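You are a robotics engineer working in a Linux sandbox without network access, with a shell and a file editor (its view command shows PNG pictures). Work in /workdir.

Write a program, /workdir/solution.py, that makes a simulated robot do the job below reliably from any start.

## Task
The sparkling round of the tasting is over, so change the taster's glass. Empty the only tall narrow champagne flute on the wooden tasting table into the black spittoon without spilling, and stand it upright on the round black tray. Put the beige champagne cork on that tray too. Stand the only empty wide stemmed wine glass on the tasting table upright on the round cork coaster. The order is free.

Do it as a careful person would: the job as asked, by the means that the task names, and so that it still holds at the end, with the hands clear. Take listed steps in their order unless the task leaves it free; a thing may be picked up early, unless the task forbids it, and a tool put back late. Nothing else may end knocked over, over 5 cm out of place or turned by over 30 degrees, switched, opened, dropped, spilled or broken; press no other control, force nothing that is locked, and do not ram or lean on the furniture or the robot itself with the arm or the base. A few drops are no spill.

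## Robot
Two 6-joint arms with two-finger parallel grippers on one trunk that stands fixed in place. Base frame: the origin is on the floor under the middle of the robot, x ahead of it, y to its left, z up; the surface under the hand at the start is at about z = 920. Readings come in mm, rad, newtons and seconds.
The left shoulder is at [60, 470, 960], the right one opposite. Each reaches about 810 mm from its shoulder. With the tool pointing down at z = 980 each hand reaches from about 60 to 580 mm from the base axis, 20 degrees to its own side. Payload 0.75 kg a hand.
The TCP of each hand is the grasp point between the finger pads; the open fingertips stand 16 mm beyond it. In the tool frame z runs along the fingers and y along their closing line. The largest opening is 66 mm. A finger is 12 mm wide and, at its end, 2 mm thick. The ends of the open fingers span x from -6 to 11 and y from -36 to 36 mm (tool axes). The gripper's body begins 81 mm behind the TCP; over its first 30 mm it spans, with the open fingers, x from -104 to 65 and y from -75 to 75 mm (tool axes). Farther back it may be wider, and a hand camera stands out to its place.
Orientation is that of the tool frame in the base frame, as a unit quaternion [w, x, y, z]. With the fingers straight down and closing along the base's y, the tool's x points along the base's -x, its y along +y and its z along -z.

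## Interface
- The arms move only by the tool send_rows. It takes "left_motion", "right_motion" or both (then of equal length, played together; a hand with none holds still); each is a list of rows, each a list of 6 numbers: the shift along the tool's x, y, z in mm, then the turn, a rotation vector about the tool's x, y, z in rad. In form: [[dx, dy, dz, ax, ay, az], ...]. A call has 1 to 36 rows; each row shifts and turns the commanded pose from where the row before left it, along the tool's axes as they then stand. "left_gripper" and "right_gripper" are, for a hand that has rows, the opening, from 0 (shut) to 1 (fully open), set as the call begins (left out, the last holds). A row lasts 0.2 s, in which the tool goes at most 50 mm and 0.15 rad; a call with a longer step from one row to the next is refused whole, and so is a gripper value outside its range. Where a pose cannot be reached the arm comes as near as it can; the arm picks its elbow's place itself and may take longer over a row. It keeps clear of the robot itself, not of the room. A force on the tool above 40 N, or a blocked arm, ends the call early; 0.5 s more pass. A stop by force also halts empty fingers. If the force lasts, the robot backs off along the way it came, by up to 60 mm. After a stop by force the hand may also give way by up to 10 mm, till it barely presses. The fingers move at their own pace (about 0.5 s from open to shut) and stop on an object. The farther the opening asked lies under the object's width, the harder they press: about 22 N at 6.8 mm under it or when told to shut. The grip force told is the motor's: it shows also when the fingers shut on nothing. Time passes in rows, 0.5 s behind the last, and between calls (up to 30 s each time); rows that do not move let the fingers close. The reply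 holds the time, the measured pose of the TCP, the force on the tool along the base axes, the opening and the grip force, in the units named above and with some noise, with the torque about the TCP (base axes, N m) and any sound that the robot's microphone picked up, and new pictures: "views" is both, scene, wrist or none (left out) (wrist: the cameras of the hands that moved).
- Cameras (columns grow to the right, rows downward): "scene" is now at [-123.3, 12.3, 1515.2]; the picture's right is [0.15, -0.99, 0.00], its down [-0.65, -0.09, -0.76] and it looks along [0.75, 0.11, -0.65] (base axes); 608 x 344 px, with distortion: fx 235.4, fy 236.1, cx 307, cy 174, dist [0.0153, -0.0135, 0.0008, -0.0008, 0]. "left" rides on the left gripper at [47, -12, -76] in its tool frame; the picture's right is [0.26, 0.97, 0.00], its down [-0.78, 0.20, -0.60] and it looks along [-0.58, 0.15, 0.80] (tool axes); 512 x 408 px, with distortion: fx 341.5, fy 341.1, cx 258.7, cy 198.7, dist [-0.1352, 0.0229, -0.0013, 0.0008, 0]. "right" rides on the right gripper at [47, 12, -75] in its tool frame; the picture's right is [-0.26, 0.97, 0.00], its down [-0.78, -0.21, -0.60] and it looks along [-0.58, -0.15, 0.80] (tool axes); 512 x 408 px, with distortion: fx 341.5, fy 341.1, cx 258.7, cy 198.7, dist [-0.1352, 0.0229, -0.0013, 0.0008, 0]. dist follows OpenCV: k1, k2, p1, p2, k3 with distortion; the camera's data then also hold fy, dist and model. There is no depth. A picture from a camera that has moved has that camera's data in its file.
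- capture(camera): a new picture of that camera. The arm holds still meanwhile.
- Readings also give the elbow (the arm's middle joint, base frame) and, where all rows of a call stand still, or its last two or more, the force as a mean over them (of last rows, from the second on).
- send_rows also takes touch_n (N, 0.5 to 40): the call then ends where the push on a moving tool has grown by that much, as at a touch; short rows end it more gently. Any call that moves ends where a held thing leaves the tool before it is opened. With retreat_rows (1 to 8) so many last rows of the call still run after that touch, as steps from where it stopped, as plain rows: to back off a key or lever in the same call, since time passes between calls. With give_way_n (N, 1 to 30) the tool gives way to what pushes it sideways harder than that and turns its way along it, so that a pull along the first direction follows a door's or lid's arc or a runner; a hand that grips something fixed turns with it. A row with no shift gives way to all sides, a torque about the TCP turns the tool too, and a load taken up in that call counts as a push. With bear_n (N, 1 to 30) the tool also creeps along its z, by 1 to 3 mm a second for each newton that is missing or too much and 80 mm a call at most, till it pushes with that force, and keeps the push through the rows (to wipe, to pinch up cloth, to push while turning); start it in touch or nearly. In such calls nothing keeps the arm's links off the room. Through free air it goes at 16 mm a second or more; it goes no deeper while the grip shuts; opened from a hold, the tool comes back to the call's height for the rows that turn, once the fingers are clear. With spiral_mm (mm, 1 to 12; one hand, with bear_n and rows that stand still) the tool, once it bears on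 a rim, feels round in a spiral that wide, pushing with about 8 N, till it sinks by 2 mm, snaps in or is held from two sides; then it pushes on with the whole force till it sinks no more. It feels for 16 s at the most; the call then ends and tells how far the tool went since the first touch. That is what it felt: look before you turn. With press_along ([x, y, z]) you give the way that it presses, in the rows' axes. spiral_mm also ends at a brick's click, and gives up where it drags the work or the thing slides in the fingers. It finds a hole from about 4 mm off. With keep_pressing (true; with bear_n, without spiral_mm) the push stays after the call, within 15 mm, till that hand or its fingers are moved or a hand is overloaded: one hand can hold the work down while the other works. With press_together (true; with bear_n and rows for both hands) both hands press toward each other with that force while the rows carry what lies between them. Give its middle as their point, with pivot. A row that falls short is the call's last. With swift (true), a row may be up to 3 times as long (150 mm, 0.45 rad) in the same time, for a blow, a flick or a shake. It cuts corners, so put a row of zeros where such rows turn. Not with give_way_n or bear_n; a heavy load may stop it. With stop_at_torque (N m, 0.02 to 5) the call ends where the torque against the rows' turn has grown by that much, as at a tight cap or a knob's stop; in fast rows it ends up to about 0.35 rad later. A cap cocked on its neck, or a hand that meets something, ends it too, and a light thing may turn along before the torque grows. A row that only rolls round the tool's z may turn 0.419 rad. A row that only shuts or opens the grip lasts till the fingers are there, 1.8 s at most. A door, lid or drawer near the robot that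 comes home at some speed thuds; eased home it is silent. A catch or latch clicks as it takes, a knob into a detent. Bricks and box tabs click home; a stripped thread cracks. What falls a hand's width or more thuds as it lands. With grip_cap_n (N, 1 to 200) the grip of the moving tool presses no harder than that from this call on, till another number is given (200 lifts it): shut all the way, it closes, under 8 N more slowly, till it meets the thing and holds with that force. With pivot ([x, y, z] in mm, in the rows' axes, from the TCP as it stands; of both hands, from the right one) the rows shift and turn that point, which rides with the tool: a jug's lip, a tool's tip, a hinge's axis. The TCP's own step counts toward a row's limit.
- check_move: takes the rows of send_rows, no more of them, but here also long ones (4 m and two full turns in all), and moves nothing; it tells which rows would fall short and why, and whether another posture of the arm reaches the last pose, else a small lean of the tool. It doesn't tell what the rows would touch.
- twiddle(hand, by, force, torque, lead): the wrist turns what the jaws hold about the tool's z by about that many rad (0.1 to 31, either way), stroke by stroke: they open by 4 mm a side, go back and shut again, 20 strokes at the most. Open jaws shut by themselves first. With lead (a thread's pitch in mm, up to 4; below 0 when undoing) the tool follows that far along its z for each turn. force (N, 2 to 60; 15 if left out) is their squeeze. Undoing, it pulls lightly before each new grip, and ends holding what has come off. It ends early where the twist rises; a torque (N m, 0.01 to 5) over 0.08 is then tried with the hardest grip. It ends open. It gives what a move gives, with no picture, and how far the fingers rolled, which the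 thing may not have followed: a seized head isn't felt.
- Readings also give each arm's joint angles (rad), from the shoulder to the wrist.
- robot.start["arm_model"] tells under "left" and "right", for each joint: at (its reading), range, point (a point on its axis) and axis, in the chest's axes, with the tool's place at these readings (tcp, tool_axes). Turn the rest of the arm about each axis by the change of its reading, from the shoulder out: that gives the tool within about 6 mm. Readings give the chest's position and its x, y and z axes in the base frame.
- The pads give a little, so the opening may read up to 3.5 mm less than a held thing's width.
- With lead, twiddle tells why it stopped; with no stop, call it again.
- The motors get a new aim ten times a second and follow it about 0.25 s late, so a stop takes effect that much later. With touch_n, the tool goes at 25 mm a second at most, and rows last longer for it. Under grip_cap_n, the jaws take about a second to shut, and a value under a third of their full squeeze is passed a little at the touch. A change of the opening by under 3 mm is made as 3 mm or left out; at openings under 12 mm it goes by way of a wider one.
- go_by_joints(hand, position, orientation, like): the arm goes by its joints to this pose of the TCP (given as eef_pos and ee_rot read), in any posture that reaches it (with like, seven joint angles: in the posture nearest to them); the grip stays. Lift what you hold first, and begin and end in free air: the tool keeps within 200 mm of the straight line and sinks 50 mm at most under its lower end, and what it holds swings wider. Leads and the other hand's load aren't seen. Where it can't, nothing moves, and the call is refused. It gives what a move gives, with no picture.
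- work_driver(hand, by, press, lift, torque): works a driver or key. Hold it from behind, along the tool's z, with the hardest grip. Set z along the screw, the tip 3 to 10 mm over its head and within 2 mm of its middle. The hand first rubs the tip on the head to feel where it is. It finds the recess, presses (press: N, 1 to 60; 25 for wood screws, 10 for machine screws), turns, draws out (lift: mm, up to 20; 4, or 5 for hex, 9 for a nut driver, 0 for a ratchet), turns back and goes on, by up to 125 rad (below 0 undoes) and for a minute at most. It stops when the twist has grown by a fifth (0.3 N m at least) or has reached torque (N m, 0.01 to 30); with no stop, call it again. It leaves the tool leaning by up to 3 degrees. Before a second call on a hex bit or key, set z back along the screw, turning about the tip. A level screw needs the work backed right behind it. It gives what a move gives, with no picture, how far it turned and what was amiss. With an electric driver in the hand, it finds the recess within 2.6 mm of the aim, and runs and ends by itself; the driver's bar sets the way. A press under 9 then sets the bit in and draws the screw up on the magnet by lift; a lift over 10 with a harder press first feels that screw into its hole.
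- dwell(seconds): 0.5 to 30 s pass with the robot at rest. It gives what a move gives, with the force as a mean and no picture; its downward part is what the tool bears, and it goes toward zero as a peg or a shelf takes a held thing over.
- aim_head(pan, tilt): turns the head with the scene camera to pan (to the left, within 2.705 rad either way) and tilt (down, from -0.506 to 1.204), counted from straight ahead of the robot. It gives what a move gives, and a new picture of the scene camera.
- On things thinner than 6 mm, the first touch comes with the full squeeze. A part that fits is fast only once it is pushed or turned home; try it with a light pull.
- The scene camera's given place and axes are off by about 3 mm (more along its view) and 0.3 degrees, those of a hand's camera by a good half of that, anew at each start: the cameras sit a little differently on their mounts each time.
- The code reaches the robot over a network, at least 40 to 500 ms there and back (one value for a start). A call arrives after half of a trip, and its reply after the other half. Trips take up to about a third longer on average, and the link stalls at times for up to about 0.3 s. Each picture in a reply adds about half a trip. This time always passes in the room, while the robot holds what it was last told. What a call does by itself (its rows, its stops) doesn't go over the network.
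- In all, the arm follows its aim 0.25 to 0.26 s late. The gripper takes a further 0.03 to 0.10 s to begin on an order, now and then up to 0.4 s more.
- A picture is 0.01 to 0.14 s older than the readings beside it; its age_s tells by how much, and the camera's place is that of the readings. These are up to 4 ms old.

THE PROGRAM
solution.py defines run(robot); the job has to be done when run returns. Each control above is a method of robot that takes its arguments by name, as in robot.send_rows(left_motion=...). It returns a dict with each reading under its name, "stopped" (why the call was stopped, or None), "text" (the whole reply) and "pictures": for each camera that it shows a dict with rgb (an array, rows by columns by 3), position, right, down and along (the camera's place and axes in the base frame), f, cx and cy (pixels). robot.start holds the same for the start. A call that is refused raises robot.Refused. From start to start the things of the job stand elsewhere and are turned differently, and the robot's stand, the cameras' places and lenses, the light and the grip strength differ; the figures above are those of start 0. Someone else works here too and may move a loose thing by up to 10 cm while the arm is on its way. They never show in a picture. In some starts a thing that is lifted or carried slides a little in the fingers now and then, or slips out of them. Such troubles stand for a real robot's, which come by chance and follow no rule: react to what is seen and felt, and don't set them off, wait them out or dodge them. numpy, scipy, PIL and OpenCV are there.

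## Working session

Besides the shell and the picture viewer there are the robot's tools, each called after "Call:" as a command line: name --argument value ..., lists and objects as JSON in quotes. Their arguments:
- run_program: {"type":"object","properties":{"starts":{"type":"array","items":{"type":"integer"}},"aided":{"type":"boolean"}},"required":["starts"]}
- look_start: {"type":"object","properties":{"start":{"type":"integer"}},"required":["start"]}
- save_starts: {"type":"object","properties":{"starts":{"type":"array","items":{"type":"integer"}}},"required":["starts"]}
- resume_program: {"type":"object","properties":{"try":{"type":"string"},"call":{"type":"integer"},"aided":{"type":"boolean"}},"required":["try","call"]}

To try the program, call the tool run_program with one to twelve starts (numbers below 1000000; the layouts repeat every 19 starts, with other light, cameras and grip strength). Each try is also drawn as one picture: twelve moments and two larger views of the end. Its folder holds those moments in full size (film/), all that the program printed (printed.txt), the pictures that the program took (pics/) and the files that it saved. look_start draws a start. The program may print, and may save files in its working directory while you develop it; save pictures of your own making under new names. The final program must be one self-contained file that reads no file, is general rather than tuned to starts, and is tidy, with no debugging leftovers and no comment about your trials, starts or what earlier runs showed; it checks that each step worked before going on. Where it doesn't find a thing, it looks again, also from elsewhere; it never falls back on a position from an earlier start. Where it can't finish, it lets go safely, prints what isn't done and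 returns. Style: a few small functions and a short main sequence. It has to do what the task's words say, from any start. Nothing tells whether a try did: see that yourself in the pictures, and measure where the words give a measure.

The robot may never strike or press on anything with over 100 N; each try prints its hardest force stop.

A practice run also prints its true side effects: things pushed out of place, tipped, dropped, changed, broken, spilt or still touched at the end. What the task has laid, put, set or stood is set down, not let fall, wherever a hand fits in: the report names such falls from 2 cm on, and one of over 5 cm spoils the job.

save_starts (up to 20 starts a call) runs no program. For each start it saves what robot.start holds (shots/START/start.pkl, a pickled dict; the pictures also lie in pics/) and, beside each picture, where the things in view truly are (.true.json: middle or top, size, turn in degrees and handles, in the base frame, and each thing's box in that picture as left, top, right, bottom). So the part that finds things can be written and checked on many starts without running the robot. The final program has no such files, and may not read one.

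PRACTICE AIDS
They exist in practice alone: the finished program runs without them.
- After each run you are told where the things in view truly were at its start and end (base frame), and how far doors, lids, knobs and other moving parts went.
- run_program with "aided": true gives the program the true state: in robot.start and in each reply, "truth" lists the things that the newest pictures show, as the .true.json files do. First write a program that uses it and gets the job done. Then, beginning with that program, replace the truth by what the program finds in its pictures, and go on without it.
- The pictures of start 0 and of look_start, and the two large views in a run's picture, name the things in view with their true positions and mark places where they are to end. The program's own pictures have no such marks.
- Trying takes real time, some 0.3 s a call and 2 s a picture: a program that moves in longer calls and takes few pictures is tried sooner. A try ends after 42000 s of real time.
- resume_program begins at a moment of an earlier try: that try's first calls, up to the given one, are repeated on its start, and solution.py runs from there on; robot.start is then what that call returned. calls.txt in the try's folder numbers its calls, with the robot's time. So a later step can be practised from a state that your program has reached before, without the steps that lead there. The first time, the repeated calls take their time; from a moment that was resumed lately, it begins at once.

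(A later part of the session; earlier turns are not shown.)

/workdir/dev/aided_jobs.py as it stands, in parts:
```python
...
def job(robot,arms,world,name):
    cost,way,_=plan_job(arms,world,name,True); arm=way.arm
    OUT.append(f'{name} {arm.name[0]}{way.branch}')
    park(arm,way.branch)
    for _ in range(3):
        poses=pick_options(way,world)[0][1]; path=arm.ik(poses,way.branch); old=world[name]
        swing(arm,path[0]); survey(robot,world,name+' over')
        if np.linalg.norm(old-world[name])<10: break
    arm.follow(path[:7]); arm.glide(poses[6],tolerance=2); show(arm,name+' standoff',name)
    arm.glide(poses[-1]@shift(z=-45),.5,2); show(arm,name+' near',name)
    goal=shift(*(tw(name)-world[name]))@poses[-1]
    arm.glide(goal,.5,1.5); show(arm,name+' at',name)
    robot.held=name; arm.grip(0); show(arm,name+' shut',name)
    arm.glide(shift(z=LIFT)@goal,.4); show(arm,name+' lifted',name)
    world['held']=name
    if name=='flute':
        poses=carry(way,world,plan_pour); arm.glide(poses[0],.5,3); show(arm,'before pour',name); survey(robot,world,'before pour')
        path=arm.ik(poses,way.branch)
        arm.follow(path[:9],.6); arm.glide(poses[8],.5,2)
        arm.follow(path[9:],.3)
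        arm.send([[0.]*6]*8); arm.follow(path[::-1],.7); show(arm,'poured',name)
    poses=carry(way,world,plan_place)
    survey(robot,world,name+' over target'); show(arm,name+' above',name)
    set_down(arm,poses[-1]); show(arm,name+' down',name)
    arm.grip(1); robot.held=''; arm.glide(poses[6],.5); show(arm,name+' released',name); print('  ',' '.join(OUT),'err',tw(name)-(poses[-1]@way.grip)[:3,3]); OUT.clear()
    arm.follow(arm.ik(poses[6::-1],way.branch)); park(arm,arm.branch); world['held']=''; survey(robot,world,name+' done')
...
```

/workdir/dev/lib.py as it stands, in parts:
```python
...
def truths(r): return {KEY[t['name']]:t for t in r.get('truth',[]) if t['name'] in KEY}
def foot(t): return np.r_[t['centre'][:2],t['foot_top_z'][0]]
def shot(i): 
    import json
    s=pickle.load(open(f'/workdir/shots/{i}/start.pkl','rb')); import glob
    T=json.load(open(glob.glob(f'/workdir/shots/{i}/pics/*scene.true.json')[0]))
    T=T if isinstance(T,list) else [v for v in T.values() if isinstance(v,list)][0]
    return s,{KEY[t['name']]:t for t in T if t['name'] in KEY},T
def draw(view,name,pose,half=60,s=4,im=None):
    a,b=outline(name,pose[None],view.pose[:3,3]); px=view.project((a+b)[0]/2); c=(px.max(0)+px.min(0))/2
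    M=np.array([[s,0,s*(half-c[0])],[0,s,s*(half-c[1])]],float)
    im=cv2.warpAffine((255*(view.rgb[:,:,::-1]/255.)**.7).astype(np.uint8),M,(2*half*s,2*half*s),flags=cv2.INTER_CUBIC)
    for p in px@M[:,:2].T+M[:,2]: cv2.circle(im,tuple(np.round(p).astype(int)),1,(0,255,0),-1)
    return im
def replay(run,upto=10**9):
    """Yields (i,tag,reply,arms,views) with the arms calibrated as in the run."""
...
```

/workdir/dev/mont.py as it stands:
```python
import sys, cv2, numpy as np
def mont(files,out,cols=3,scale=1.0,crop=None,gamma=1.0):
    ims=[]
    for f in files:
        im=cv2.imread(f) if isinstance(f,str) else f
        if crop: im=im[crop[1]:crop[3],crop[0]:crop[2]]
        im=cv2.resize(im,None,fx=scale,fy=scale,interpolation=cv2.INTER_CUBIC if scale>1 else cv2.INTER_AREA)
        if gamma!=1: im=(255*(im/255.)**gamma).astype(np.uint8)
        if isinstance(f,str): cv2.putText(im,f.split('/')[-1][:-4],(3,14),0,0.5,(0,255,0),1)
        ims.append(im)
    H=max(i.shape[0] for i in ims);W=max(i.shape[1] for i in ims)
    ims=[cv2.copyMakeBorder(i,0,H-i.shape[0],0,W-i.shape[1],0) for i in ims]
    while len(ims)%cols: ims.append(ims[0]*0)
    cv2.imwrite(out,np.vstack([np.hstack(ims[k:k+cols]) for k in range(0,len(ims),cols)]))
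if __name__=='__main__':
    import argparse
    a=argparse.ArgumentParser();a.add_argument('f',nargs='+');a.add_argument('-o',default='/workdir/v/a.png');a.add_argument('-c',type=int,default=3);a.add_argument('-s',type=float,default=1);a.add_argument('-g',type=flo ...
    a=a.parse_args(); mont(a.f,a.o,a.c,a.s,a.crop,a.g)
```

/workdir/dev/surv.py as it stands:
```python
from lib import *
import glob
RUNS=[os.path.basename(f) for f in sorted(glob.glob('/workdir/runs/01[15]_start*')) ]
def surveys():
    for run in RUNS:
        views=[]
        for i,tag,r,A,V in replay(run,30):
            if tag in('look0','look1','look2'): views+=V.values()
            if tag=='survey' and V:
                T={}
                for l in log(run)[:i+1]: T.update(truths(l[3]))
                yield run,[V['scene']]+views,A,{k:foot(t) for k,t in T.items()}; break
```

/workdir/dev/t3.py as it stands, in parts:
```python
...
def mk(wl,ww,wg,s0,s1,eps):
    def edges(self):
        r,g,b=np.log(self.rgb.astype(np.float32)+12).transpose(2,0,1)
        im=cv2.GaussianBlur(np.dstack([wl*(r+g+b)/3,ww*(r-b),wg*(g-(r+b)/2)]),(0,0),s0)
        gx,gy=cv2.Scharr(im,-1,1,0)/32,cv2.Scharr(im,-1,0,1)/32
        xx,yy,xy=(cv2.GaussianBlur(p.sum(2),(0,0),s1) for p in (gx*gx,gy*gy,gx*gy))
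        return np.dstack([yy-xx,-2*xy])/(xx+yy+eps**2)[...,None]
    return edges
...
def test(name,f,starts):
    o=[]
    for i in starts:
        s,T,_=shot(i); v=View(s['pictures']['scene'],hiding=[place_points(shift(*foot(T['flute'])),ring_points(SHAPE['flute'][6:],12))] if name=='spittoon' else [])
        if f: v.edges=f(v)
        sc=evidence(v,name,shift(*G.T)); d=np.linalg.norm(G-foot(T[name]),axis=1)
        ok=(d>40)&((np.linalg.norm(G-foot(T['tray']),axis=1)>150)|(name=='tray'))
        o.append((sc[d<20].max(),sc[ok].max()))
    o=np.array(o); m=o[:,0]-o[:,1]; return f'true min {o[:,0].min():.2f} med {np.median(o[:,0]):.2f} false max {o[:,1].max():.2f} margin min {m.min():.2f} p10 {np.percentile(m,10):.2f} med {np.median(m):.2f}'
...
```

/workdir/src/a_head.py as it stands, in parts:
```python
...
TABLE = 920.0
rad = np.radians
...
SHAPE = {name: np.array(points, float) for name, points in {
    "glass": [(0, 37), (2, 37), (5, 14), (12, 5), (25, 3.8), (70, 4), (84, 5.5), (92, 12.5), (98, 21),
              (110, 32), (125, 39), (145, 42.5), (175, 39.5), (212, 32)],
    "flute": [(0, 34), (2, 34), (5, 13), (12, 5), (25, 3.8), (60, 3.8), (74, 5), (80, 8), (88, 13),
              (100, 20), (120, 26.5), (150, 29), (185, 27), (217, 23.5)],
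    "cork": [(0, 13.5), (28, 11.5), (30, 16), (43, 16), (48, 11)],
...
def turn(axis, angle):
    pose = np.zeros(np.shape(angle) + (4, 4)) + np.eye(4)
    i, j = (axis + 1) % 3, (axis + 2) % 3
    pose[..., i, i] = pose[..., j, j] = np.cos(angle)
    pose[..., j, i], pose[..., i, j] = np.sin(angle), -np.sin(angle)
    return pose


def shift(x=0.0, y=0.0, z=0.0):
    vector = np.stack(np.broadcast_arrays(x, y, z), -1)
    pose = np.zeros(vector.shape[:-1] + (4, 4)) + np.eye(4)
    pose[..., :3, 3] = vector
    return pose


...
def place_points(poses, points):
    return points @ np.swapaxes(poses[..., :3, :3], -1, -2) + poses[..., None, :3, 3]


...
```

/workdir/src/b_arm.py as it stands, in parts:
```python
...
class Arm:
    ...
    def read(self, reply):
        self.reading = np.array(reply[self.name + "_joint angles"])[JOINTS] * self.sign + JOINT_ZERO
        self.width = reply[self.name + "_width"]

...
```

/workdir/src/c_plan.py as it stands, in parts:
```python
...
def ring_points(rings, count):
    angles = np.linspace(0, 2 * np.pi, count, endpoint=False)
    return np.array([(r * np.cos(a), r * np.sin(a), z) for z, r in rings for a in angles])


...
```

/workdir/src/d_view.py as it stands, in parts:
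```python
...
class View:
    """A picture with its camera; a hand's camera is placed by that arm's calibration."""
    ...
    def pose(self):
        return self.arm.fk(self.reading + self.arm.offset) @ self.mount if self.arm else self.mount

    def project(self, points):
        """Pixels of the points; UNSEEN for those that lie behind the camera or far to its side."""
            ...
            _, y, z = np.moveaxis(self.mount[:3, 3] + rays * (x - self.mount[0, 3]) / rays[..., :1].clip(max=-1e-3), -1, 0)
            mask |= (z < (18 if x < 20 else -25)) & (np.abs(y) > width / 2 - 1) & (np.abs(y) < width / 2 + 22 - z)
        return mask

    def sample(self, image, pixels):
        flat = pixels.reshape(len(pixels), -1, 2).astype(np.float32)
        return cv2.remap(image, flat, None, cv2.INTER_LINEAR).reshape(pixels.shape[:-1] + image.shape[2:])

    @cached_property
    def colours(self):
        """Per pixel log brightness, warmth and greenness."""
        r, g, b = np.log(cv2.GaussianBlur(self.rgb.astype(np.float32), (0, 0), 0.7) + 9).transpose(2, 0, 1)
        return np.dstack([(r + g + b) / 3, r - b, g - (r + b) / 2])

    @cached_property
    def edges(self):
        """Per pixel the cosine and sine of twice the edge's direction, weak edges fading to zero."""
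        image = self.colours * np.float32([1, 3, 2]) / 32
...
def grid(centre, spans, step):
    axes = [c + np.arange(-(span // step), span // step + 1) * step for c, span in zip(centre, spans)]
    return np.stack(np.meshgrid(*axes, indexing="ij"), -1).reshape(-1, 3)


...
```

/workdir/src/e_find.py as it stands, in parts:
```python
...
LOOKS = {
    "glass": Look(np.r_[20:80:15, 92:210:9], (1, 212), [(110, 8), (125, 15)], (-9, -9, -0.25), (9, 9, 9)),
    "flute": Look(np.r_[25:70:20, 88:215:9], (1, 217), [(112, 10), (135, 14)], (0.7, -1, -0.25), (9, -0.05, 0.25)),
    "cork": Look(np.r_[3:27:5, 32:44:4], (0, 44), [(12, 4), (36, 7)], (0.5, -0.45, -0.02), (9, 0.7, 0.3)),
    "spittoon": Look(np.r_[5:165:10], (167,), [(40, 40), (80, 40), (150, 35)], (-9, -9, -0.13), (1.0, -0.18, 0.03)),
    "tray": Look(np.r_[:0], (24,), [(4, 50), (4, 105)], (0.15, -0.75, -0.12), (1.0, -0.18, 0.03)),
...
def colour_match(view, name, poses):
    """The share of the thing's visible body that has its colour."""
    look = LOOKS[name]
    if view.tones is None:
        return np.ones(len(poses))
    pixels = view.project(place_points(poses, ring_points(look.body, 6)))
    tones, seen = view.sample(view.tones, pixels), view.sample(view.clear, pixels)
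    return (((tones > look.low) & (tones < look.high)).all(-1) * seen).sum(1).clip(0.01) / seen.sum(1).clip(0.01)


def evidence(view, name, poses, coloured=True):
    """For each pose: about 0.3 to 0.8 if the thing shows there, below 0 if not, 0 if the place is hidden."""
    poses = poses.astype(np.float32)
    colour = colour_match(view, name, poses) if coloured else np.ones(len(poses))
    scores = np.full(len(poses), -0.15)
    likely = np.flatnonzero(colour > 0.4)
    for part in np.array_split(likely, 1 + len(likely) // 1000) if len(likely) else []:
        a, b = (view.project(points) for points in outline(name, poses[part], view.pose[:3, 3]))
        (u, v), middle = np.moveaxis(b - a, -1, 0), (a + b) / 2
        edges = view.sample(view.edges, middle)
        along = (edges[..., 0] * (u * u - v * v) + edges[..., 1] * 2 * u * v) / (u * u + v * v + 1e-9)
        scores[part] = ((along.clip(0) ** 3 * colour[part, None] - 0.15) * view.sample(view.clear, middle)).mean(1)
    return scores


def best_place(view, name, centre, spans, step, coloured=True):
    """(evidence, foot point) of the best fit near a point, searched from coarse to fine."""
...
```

```bash
cd /workdir/dev; cat > t7.py <<'E'
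from surv import *
from t3 import mk
S=list(surveys())
xs,ys=np.arange(230,720,4),np.arange(-520,560,4)
G=np.stack(np.meshgrid(xs,ys,[TABLE],indexing='ij'),-1).reshape(-1,3)
# tones of the foot
for run,views,A,T in S[:8]:
    o=''
    for v in views[:3]:
        sc,p=best_place(v,'glass',T['glass'],(12,12,0),3,False)
        px=v.project(p+ring_points([(3,20),(3,29)],12))[None]; t=v.sample(v.tones,px)[0]; ok=v.sample(v.clear,px)[0]>0
        if ok.any(): o+=' | '+' '.join(f'{a:.2f}..{b:.2f}' for a,b in np.percentile(t[ok],[15,85],0).T)
    print(o)
LOOKS['glass']=LOOKS['glass']._replace(body=[(3,20),(3,29)],low=(-.35,-.4,-.12),high=(.7,.2,.12))
for run,views,A,T in S:
    for v in views: v.edges=mk(1,0,0,.6,1,.012)(v)
    M=[evidence(v,'glass',shift(*G.T)).reshape(len(xs),len(ys)).astype(np.float32) for v in views]
    tot=sum(cv2.dilate(m,np.ones((5,5))) for m in M).ravel(); d=np.linalg.norm(G-T['glass'],axis=1)
    far=(d>40)&(np.linalg.norm(G-T['flute'],axis=1)>60); j=np.where(far,tot,-9).argmax()
    print(run,f"{tot[d<15].max():.2f}/{tot[j]:.2f}",G[j,:2],min((round(np.linalg.norm(G[j]-p)),n) for n,p in T.items()),np.array([cv2.dilate(m,np.ones((5,5))).ravel()[j] for m in M])*100)
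E
python t7.py
```

```text
 | -0.05..0.19 -0.13..0.06 -0.01..0.03 | 0.01..0.26 -0.11..-0.02 -0.02..0.00 | 0.02..0.31 -0.15..-0.02 -0.02..0.00
 | 0.03..0.47 -0.27..-0.06 -0.04..-0.00 | 0.12..0.28 -0.20..-0.08 -0.04..-0.01 | 0.17..0.47 -0.30..-0.12 -0.03..-0.01
 | -0.00..0.32 -0.19..0.01 -0.02..0.01 | 0.04..0.26 -0.11..-0.04 -0.02..0.00 | -0.07..0.27 -0.16..-0.02 -0.03..0.00
 | -0.04..0.27 -0.18..0.04 -0.02..0.02 | 0.09..0.44 -0.23..-0.06 -0.03..-0.00 | 0.25..0.48 -0.30..-0.09 -0.03..-0.00
 | 0.02..0.34 -0.21..-0.03 -0.04..-0.00 | -0.72..0.22 -0.22..-0.13 -0.02..0.00 | 0.01..0.17 -0.18..-0.07 -0.02..0.00
 | -0.04..0.31 -0.17..0.00 -0.02..0.02 | 0.01..0.31 -0.24..-0.10 -0.03..-0.00 | -0.21..0.28 -0.20..0.02 -0.02..0.01
 | 0.01..0.30 -0.17..0.02 -0.02..0.02 | 0.09..0.39 -0.19..-0.03 -0.02..0.00 | 0.11..0.33 -0.16..-0.08 -0.02..-0.00
 | -0.04..0.31 -0.20..-0.01 -0.03..0.01 | -0.04..0.25 -0.21..-0.01 -0.02..-0.00 | -0.08..0.21 -0.18..0.02 -0.02..-0.00Traceback (most recent call last):
  File "/workdir/dev/t7.py", line 17, in <module>
    M=[evidence(v,'glass',shift(*G.T)).reshape(len(xs),len(ys)).astype(np.float32) for v in views]
       ~~~~~~~~^^^^^^^^^^^^^^^^^^^^^^^
  File "<string>", line 595, in evidence
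  File "<string>", line 588, in colour_match
  File "<string>", line 474, in sample
cv2.error: OpenCV(4.12.0) /io/opencv/modules/imgproc/src/imgwarp.cpp:1713: error: (-215:Assertion failed) dst.cols < SHRT_MAX && dst.rows < SHRT_MAX && src.cols < SHRT_MAX && src.rows < SHRT_MAX in function 'remap'
```

```bash
cd /workdir; python - <<'E'
s=open('src/d_view.py').read()
a=s.index('    def sample'); b=s.index('    @cached_property\n    def colours')
s=s[:a]+'''    def sample(self, image, pixels):
        flat = np.resize(pixels.astype(np.float32), (pixels.size // 2000 + 1, 1000, 2))
        values = cv2.remap(image, flat, None, cv2.INTER_LINEAR).reshape((-1,) + image.shape[2:])
        return values[:pixels.size // 2].reshape(pixels.shape[:-1] + image.shape[2:])

'''+s[b:]
open('src/d_view.py','w').write(s)
E
cd dev; python t7.py | tail -11
```

```text
011_start100 0.42/0.11 [ 282. -188.] (191, 'tray') [4.59 0.   0.   2.24 0.73 0.94 2.  ]
011_start101 0.40/0.02 [310. 496.] (362, 'glass') [-3.69 -6.49  0.    0.    0.    0.   11.92]
011_start102 0.41/0.19 [ 594. -424.] (291, 'tray') [-0.95  0.   11.92 15.07 -5.51 -1.88  0.  ]
011_start103 0.20/0.09 [ 594. -424.] (249, 'tray') [-4.33  0.   11.32 13.57 -8.78 -2.86  0.  ]
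011_start104 0.26/0.03 [294. 548.] (504, 'glass') [-2.44 -1.49  0.    0.    0.    0.    7.39]
011_start105 0.25/0.23 [ 682. -512.] (475, 'tray') [ 5.61  0.   10.54 10.33 -4.8   1.61  0.  ]
011_start106 0.44/0.06 [302. 540.] (213, 'glass') [-4.53 -1.13  0.    0.    0.    0.   11.42]
015_start1 0.35/0.16 [ 654. -512.] (416, 'tray') [-0.74  0.   13.62 11.85 -7.77 -0.78  0.  ]
015_start102 0.51/0.15 [ 594. -424.] (291, 'tray') [-2.63  0.   12.12 14.62 -6.58 -2.52  0.  ]
015_start107 0.24/0.19 [ 626. -512.] (417, 'tray') [ 2.28  0.    3.03 13.91  0.59 -0.79  0.  ]
015_start108 0.45/0.16 [ 594. -508.] (293, 'tray') [-2.32  0.    7.97 13.55 -4.    0.46  0.  ]
```

```bash
cd /workdir/dev; cat > t8.py <<'E'
from surv import *
from t3 import mk
S=list(surveys())
xs,ys=np.arange(230,720,5),np.arange(-520,560,5)
G=np.stack(np.meshgrid(xs,ys,[TABLE],indexing='ij'),-1).reshape(-1,3)
def glints(v,k,t0,t1):
    L=v.colours[...,0]; th=cv2.morphologyEx(L,cv2.MORPH_TOPHAT,np.ones((k,k)))
    return cv2.GaussianBlur(((th-t0)/(t1-t0)).clip(0,1),(0,0),1.5)
def gl(v,P,k,t0,t1):
    px=v.project(P[:,None]+ring_points([(3,20),(3,29)],8)); t=v.sample(v.tones,px); seen=v.sample(v.clear,px)
    col=(((t>(-.35,-.4,-.12))&(t<(.7,.2,.12))).all(-1)*seen).sum(1)/seen.sum(1).clip(1)
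    px=v.project(P[:,None]+ring_points([(6,6),(4,18),(2,36),(2,36)],12)); g=v.sample(glints(v,k,t0,t1),px); s=v.sample(v.clear,px)
    px=v.project(P[:,None]+ring_points([(0,48)],16)); o=v.sample(glints(v,k,t0,t1),px)
    return ((np.sqrt(g)*(col>.6)[:,None]-np.sqrt(o).mean(1)[:,None]-.05)*s).mean(1)
def rep(tot,T):
    d=np.linalg.norm(G-T['glass'],axis=1); far=(d>40)&(np.linalg.norm(G-T['flute'],axis=1)>60); return tot[d<15].max(),tot[far].max()
for p in [(5,.1,.3),(7,.15,.4),(5,.06,.2)]:
    o=[]
    for run,views,A,T in S:
        M=[gl(v,G,*p).reshape(len(xs),len(ys)).astype(np.float32) for v in views]
        o.append('%.2f/%.2f'%rep(sum(cv2.dilate(m,np.ones((4,4))) for m in M).ravel(),T))
    print(p,*o); o=[]
    for i in range(57):
        s,T,_=shot(i); v=View(s['pictures']['scene']); o.append(rep(gl(v,G,*p),{k:foot(t) for k,t in T.items()}))
    o=np.array(o); print('  scene only: true',np.percentile(o[:,0],[0,10,50])*100,'false',np.percentile(o[:,1],[50,90,100])*100,'right',(o[:,0]>o[:,1]).sum(),flush=True)
E
python t8.py
```

```text
(5, 0.1, 0.3) 0.84/0.47 1.11/0.52 0.89/0.81 0.64/0.63 1.15/0.79 0.52/0.77 0.73/0.51 0.56/0.80 0.87/0.79 0.75/0.50 0.73/0.67
  scene only: true [13.87 15.67 19.35] false [27.77 32.45 36.47] right 0
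(7, 0.15, 0.4) 0.80/0.71 1.00/0.76 0.82/0.98 0.65/0.78 1.07/0.98 0.46/0.93 0.65/0.58 0.48/1.01 0.80/0.95 0.68/0.63 0.69/0.73
  scene only: true [11.29 15.71 19.52] false [38.92 42.14 47.  ] right 0
(5, 0.06, 0.2) 1.08/0.54 1.33/0.62 1.11/0.98 0.83/0.75 1.46/0.80 0.69/0.96 0.88/0.69 0.69/1.00 1.06/0.96 0.91/0.66 0.89/0.77
  scene only: true [14.26 17.86 22.61] false [30.29 33.33 37.41] right 5
```

```bash
cd /workdir; python - <<'E'
def sub(f,a,b):
    s=open(f).read(); assert a in s,(f,a); open(f,'w').write(s.replace(a,b))
sub('src/e_find.py','''    return (((tones > look.low) & (tones < look.high)).all(-1) * seen).sum(1).clip(0.01) / seen.sum(1).clip(0.01)''','''    return (((tones > look.low) & (tones < look.high)).all(-1) * seen).sum(1) / seen.sum(1).clip(3), seen.mean(1)''')
sub('src/e_find.py','''        return np.ones(len(poses))
''','''        return np.ones((2, len(poses)))
''')
sub('src/e_find.py','''    colour = colour_match(view, name, poses) if coloured else np.ones(len(poses))
    scores = np.full(len(poses), -0.15)''','''    colour, seen = colour_match(view, name, poses) if coloured else np.ones((2, len(poses)))
    scores = -0.15 * seen''')
E
cd dev; cat > t9.py <<'E'
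from surv import *
from t3 import mk
S=list(surveys())
xs,ys=np.arange(230,720,4),np.arange(-520,560,4)
G=np.stack(np.meshgrid(xs,ys,[TABLE],indexing='ij'),-1).reshape(-1,3)
LOOKS['glass']=LOOKS['glass']._replace(body=[(3,20),(3,29)],low=(-.35,-.4,-.12),high=(.7,.2,.12))
base=LOOKS['glass']
var={'a':(37,base,(1,0,0,.6,1,.012)),'b':(37.5,base._replace(rings=(2,2,212),sides=np.r_[92:210:12]),(1,0,0,.6,1,.012)),'c':(37.5,base._replace(rings=(2,),sides=np.r_[:0]),(1,0,0,.6,1,.012)),'d':(37.5,base._replace(rings=(2,2,212),sides=np.r_[92:210:12]),(1,.5,0,.8,1.3,.008))}
for k in sys.argv[1]:
  r,LOOKS['glass'],p=var[k]; SHAPE['glass'][:2,1]=r; o=[]
  for run,views,A,T in S:
    for v in views: v.edges=mk(*p)(v)
    M=[evidence(v,'glass',shift(*G.T)).reshape(len(xs),len(ys)).astype(np.float32) for v in views]
    tot=sum(cv2.dilate(m,np.ones((5,5))) for m in M).ravel(); d=np.linalg.norm(G-T['glass'],axis=1)
    far=(d>40)&(np.linalg.norm(G-T['flute'],axis=1)>60); j=np.where(far,tot,-9).argmax()
    o.append(f"{tot[d<15].max():.2f}/{tot[j]:.2f}"+(str(G[j,:2].astype(int)) if tot[j]>.5*tot[d<15].max() else ''))
  print(k,*o,flush=True)
E
time (python t9.py ac & python t9.py bd; wait)
```

```text
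a 0.42/0.10 0.38/0.05 0.41/0.10 0.18/0.05 0.26/-0.01 0.23/0.13[ 682 -512] 0.44/0.03 0.34/0.11 0.50/0.10 0.23/0.19[ 626 -512] 0.45/0.09
b 0.54/0.17 0.48/0.07 0.52/0.20 0.33/0.12 0.37/0.10 0.27/0.25[ 586 -348] 0.55/0.17 0.38/0.16 0.55/0.17 0.37/0.20[426 -48] 0.58/0.17
c 0.64/0.31 0.67/0.41[710 404] 0.60/0.44[ 586 -424] 0.55/0.42[ 530 -104] 0.52/0.33[ 538 -340] 0.21/0.60[ 586 -348] 0.72/0.32 0.34/0.44[ 466 -112] 0.55/0.39[ 594 -424] 0.58/0.38[422 -44] 0.72/0.41[ 422 -168]
d 0.49/0.22 0.49/0.07 0.47/0.18 0.28/0.12 0.30/0.09 0.24/0.22[ 586 -348] 0.54/0.23 0.33/0.15 0.50/0.18 0.34/0.26[422 -48] 0.56/0.17
real	0m57.035s
user	1m33.549s
sys	0m5.665s
```

```bash
cd /workdir/dev; cat > t5.py <<'E'
from surv import *
from t3 import mk
ims=[]
for run,views,A,T in surveys():
    o=run[4:]
    for v in views[1:4]:
        v.edges=mk(1,0,0,.6,1,.012)(v)
        sc,p=best_place(v,'glass',T['glass'],(15,15,9),3,False)
        if sc>0.02:
            o+=f' | {sc:.2f} {(p-T["glass"]).round()}'
            if run[-3:] in('103','105','107'): ims.append(draw(v,'glass',shift(*p),110,2))
    print(o)
mont(ims,'/workdir/v/a.png',4)
E
python t5.py
```

```text
start100 | 0.20 [ 4.  2. -6.] | 0.21 [-4.  8.  8.]
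start101 | 0.04 [-4.  1.  7.] | 0.15 [-6.  2.  6.] | 0.18 [-8.  4.  7.]
start102 | 0.22 [10. -3. -7.] | 0.21 [ 2. -3.  2.]
start103 | 0.13 [10. -3.  7.] | 0.11 [12. -6. -8.]
start104 | 0.02 [ 14. -17.  10.] | 0.08 [-7. 12. 11.] | 0.17 [ 6. -2. -7.]
start105 | 0.20 [-1.  4.  7.] | 0.15 [ 3. -1. -4.]
start106 | 0.20 [2. 3. 9.] | 0.20 [ 2.  2. 10.]
start1 | 0.20 [-1. 10. 10.] | 0.23 [-0.  8.  9.] | 0.02 [ 12. -15.   6.]
start102 | 0.24 [4. 1. 2.] | 0.22 [ 4. -4. -1.]
start107 | 0.19 [-7. 10. 11.] | 0.07 [-1.  6.  2.]
start108 | 0.17 [2. 3. 0.] | 0.17 [-0.  6.  7.] | 0.07 [ 3. -3. -5.]
```

View /workdir/v/a.png

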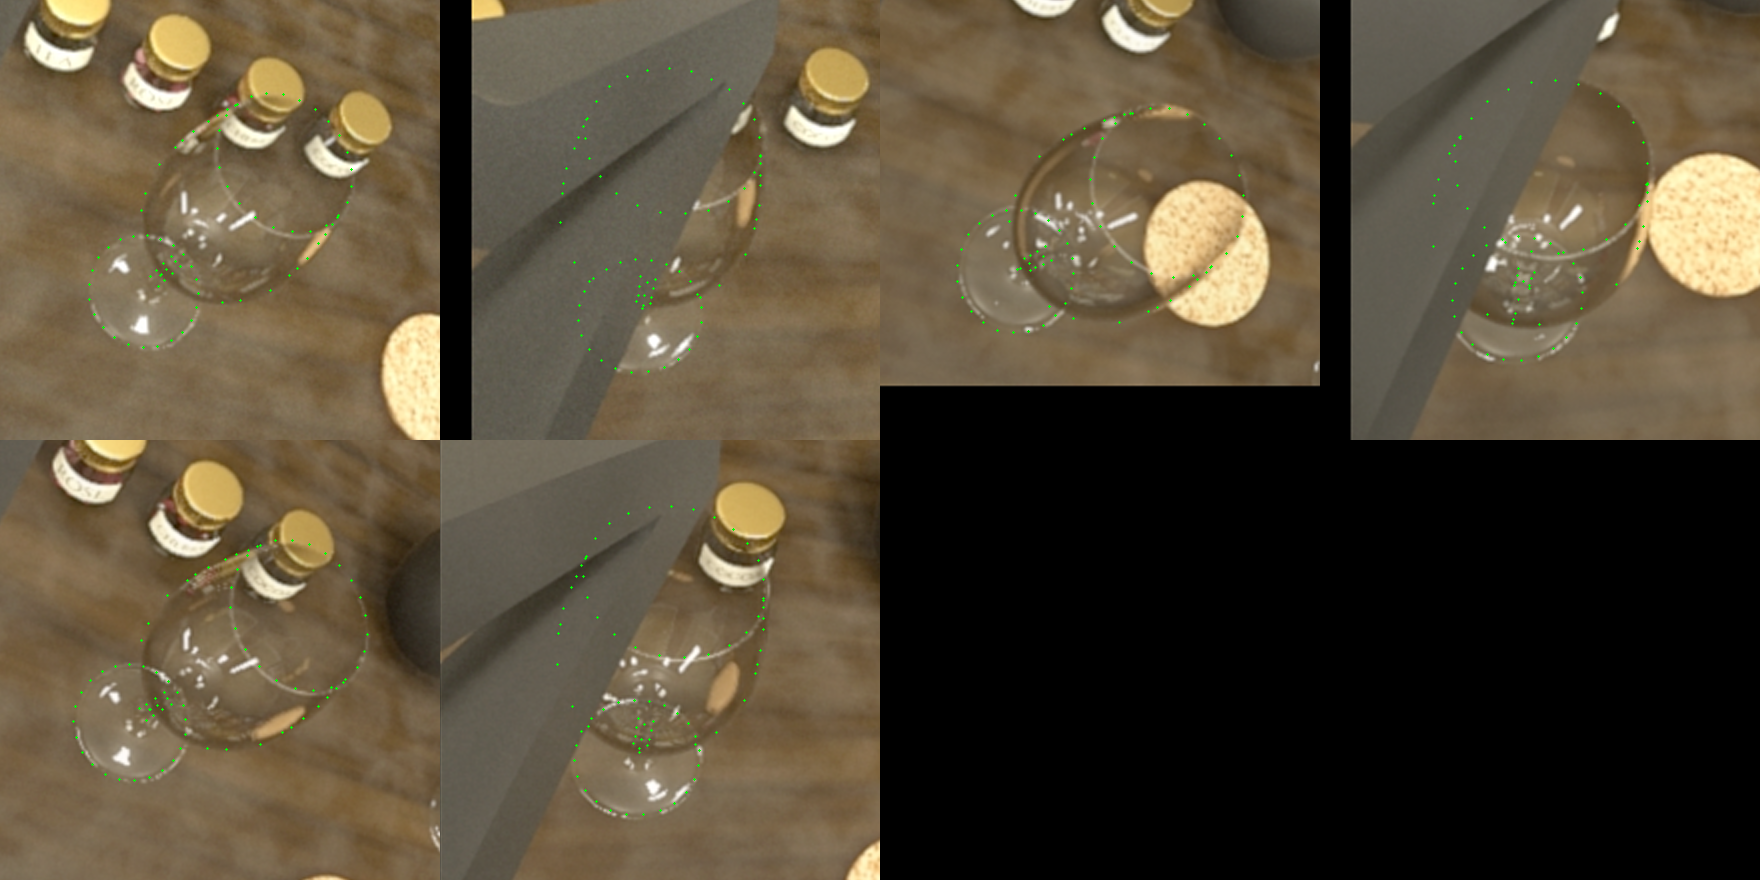

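```bash
cd /workdir; python - <<'E'
def sub(f,a,b):
    s=open(f).read(); assert a in s,(f,a); open(f,'w').write(s.replace(a,b))
s=open('src/d_view.py').read()
a=s.index('    @cached_property\n    def edges'); b=s.index('    @cached_property\n    def tones')
s=s[:a]+'''    def edge_field(self, weights):
        """Per pixel the cosine and sine of twice the edge's direction, weak edges fading to zero."""
        image = self.colours * np.float32(weights)
        gx, gy = cv2.Scharr(image, -1, 1, 0), cv2.Scharr(image, -1, 0, 1)
        xx, yy, xy = (cv2.GaussianBlur(part.sum(2), (0, 0), 1.0) for part in (gx * gx, gy * gy, gx * gy))
        return np.dstack([yy - xx, -2 * xy]) / (xx + yy + 1)[..., None]

    @cached_property
    def edges(self):
        """Clear glass shows by faint edges in brightness alone, solid things by edges in colour too."""
        return {"clear": self.edge_field((2.8, 0, 0)), "solid": self.edge_field((1.3, 3.8, 2.5))}

'''+s[b:]
open('src/d_view.py','w').write(s)
E
cat > src/e_find.py <<'E'
# ---------------------------------------------------------------- finding the things

# What a thing shows: heights of its side outline and of its round edges, points (height, radius)
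# of its body, and the bounds of the body's brightness, warmth and greenness against the table.
Look = namedtuple("Look", "thing edges sides rings body low high stances", defaults=[np.eye(4)[None]])
SEEN_THROUGH = [(3, 18), (3, 27)], (-0.35, -0.5, -0.12), (0.8, 0.2, 0.12)
CORK = "cork", "solid", np.r_[3:27:5, 32:44:4], (0, 44), [(12, 4), (36, 7)], (0.5, -0.45, -0.02), (9, 0.7, 0.3)
FLUTE = "flute", "clear", np.r_[25:70:20, 88:215:9], (1, 217)
LOOKS = {
    "tray": Look("tray", "solid", np.r_[:0], (24,), [(4, 50), (4, 105)], (0.15, -0.75, -0.12), (1, -0.18, 0.03)),
    "coaster": Look("coaster", "solid", np.r_[:0], (4,), [(6, 15), (6, 40)], (0.6, -0.65, -0.03), (9, 0.4, 0.25)),
    "spittoon": Look("spittoon", "solid", np.r_[5:165:10], (167,), [(40, 40), (80, 40), (150, 35)],
                     (-9, -9, -0.13), (1, -0.18, 0.03)),
    "cork": Look(*CORK),
    "fallen cork": Look(*CORK, shift(z=15) @ turn(Z, rad(np.r_[:360:20])) @ turn(Y, rad(85)) @ shift(z=-24)),
    "full flute": Look(*FLUTE, [(105, 8), (122, 12)], (0.7, -1, -0.25), (9, 0.1, 0.25)),
    "flute": Look(*FLUTE, *SEEN_THROUGH),
    "glass": Look("glass", "clear", np.r_[20:80:15, 92:210:9], (1, 212), *SEEN_THROUGH),
}


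def outline(look, poses, eye):
    """Points of a thing's outline as seen from the eye, and points a little farther along it."""
    profile = SHAPE[look.thing].T
    x, y, z = np.einsum("nji,nj->in", poses[:, :3, :3], eye - poses[:, :3, 3])[..., None]
    around = np.linspace(0, 2 * np.pi, 24, endpoint=False)
    for nudge in (-0.5, 0.5):
        heights = look.sides + 3 * nudge
        below, radii, above = (np.interp(heights + step, *profile) for step in (-5, 0, 5))
        slopes = (above - below) / 10 * (look.thing != "cork")
        grazing = np.arccos(((radii - slopes * (heights - z)) / np.hypot(x, y)).clip(-1, 1))
        rings = np.tile(around + nudge / 9, (len(poses), len(look.rings)))
        angles = np.arctan2(y, x) + np.hstack([grazing, -grazing, rings])
        heights = np.r_[heights, heights, np.repeat(look.rings, len(around))] + 0 * angles
        radii = np.interp(heights, *profile)
        yield place_points(poses, np.dstack([radii * np.cos(angles), radii * np.sin(angles), heights]))


def colour_match(view, look, poses):
    """The share of the thing's visible body that has its colour, and the share that is visible."""
    pixels = view.project(place_points(poses, ring_points(look.body, 6)))
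    tones, seen = view.sample(view.tones, pixels), view.sample(view.clear, pixels)
    matches = ((tones > look.low) & (tones < look.high)).all(-1) * seen
    return matches.sum(1) / seen.sum(1).clip(3), seen.mean(1)


def evidence(view, look, poses, coloured=False):
    """For each pose: about 0.1 to 0.7 if the thing shows there, below 0 if not, 0 if the place is hidden."""
    colour, seen = colour_match(view, look, poses) if coloured else np.ones((2, len(poses)))
    scores, likely = -0.15 * seen, np.flatnonzero(colour > 0.35)
    for part in (likely[first:first + 1000] for first in range(0, len(likely), 1000)):
        a, b = (view.project(points) for points in outline(look, poses[part], view.pose[:3, 3]))
        (u, v), middle = np.moveaxis(b - a, -1, 0), (a + b) / 2
        edges = view.sample(view.edges[look.edges], middle)
        along = (edges[..., 0] * (u * u - v * v) + edges[..., 1] * 2 * u * v) / (u * u + v * v + 1e-9)
        support = along.clip(0) ** 3 * (1.4 * colour[part, None]).clip(max=1)
        scores[part] = ((support - 0.15) * view.sample(view.clear, middle)).mean(1)
    return scores


def best_fit(score, centre, spans, step):
    """(score, parameters) of the best fit near the given parameters, searched from coarse to fine."""
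    while True:
        points = grid(centre, spans, step)
        scores = score(points)
        centre = points[scores.argmax()]
        if step < 0.7:
            return scores.max(), centre
        spans, step = np.minimum(spans, step), step / 2.001


def locate(views, look, centre, spans, step=3.0, coloured=False):
    """(evidence, foot point) of the place near a point where the thing shows best in all the views."""
    def score(points):
        return np.max([sum(evidence(view, look, shift(*points.T) @ stance, coloured) for view in views)
                       for stance in look.stances], 0)
    return best_fit(score, centre, spans, step)


E
cd dev; sed -i 's/a,b=outline(name,pose/a,b=outline(LOOKS[name],pose/' lib.py; cat > near.py <<'E'
from lib import *
import glob
runs=[os.path.basename(f) for p in sys.argv[2:] for f in sorted(glob.glob(f'/workdir/runs/{p}*'))]; name=sys.argv[1]; ims=[]
for run in runs:
    o=run[-6:]; vs=[]
    for i,tag,r,A,V in replay(run):
        h=[k for k in V if k!='scene']
        if h and tag in(name+' standoff',name+' near'):
            v=V[h[0]]; vs.append(v); t=foot(truths(r)[name]); R=v.arm.pose[:3,:3]; hd=np.arctan2(R[1,2],R[0,2]); R=turn(Z,hd)[:3,:3]
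            sc,p=locate([v],LOOKS[name],t,(21,21,6))
            G=grid(t,(60,60,0),3); s=evidence(v,LOOKS[name],shift(*G.T)); f=s[np.linalg.norm(G-p,axis=1)>20].max()
            o+=f' | {sc:.2f}/{f:.2f} {((p-t)@R).round()}'; ims.append(draw(v,name,shift(*p),200,1))
        if h and tag==name+' shut':
            sc,p=locate(vs,LOOKS[name],t,(21,21,6)); a=A[h[0]]
            o+=f' | both {sc:.2f} {((p-t)@R).round()} shut y {-(np.linalg.inv(a.pose)@np.r_[truths(r)[name]["centre"],1])[1]:.0f}'; break
    print(o,flush=True)
mont(ims[-10:],f'/workdir/v/{name}.png',5)
E
(python near.py glass 011 015 > /tmp/a; python near.py cork 011 015 >> /tmp/a) & python near.py flute 011 015; wait; cat /tmp/a
```

```text
art100 | 0.18/0.08 [ 5. -2.  5.] | 0.21/0.05 [7. 0. 6.] | both 0.38 [8. 2. 7.] shut y 5
art101 | 0.16/0.05 [16. -4.  6.] | 0.17/0.03 [ 9. -3.  5.] | both 0.32 [ 9. -3.  5.] shut y -4
art102 | 0.20/0.07 [10. -1.  8.] | 0.19/0.05 [16. -1.  7.] | both 0.34 [10. -1.  9.] shut y -1
art103 | 0.16/0.10 [ 2. -0.  4.] | 0.16/0.04 [5. 0. 3.] | both 0.31 [7. 0. 2.] shut y 3
art104 | 0.18/0.10 [ 0. -5.  3.] | 0.22/0.06 [-2. -4.  1.] | both 0.38 [-0. -3. -1.] shut y -4
art105 | 0.16/0.07 [8. 1. 6.] | 0.17/0.05 [11.  1.  5.] | both 0.30 [6. 2. 4.] shut y 2
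art106 | 0.16/0.08 [3. 1. 1.] | 0.15/0.04 [12. -2.  5.] | both 0.29 [ 7. -1.  6.] shut y -2
start1 | 0.19/0.05 [10.  4.  2.] | 0.14/0.07 [10.  5.  2.] | both 0.33 [10.  3.  2.] shut y 3
art102 | 0.17/0.05 [10. -2.  9.] | 0.15/0.05 [10. -0.  7.] | both 0.29 [15. -1.  5.] shut y -1
art107 | 0.20/0.07 [3. 3. 2.] | 0.14/0.04 [-1.  2.  1.] | both 0.32 [0. 2. 3.] shut y 2
art108 | 0.21/0.08 [ -7. -10.   6.] | 0.25/0.05 [-10. -11.   3.] | both 0.44 [-10. -11.   3.] shut y -8
art100 | 0.10/0.11 [ 3. -2.  4.] | 0.07/0.05 [ 7. -4.  7.] | both 0.16 [ 5. -3.  4.] shut y 1
art101 | 0.10/0.09 [-11.  -6.   0.] | 0.06/0.07 [-10.  -6.   5.] | both 0.14 [17. 13. -7.] shut y -2
art102 | 0.13/0.13 [ 3. -4.  3.] | 0.09/0.02 [ 3. -3.  7.] | both 0.19 [ 3. -3.  3.] shut y -4
art103 | 0.10/0.08 [  2. -10.   3.] | 0.06/0.05 [ 2. -9.  0.] | both 0.10 [17. -8.  1.] shut y -9
art104 | 0.11/0.09 [-9. -1.  0.] | 0.08/0.05 [-5. -3.  0.] | both 0.14 [1. 3. 5.] shut y -1
art105 | 0.14/0.03 [0. 4. 3.] | 0.11/0.03 [-2.  2. -2.] | both 0.21 [-3.  2. -1.] shut y 3
art106 | 0.09/0.14 [26.  6.  3.] | 0.10/0.03 [-4. -1. -3.] | both 0.15 [ 2. -2.  2.] shut y -1
start1 | 0.15/0.05 [-7.  4.  3.] | 0.15/0.05 [-7.  4.  4.] | both 0.28 [-7.  5.  4.] shut y 6
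art102 | 0.15/0.09 [ 8. -6.  3.] | 0.10/0.05 [ 8. -1.  5.] | both 0.21 [ 2. -4.  1.] shut y -4
art107 | 0.17/0.02 [-2.  0.  0.] | 0.13/0.05 [-8. -1.  0.] | both 0.27 [-4.  0.  1.] shut y 2
art108 | 0.12/0.13 [20. -5. -7.] | 0.12/0.03 [-4. -2.  6.] | both 0.18 [-5. -2.  6.] shut y -2
art100 | 0.29/0.06 [-6. -1. -1.] | 0.29/0.07 [-5. -2. -1.] | both 0.57 [-6. -1.  0.] shut y -1
art101 | 0.36/0.00 [ 9. -2. -1.] | 0.35/0.01 [ 8. -2.  0.] | both 0.70 [ 8. -2. -0.] shut y -3
art102 | 0.30/0.01 [ 8. -7. -1.] | 0.24/0.00 [16. -8. -6.] | both 0.55 [ 9. -6.  1.] shut y -5
art103 | 0.37/0.03 [ 5.  2. -3.] | 0.32/0.02 [ 5.  1. -2.] | both 0.67 [ 5.  1. -2.] shut y 2
art104 | 0.33/0.03 [-2. -3.  2.] | 0.34/0.06 [ 1. -3.  0.] | both 0.67 [ 1. -3.  0.] shut y -3
art105 | 0.33/0.04 [ 8.  2. -5.] | 0.34/0.04 [4. 2. 2.] | both 0.65 [4. 2. 2.] shut y 2
art106 | 0.32/0.03 [ 4. -3.  1.] | 0.28/0.04 [ 2. -2.  3.] | both 0.59 [ 3. -2.  3.] shut y -3
start1 | 0.27/0.03 [-3.  4.  2.] | 0.30/0.07 [ 3.  3. -4.] | both 0.52 [ 0.  2. -0.] shut y 2
art102 | 0.29/0.03 [  7. -12.  -1.] | 0.22/0.01 [  6. -11.   1.] | both 0.49 [  5. -10.   3.] shut y -11
art107 | 0.33/0.04 [ 7. -8. -3.] | 0.29/0.04 [ 7. -7. -1.] | both 0.61 [ 8. -7. -2.] shut y -6
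art108 | 0.36/0.04 [11. -3.  1.] | 0.35/0.06 [16. -4. -4.] | both 0.70 [10. -2.  1.] shut y -2
```

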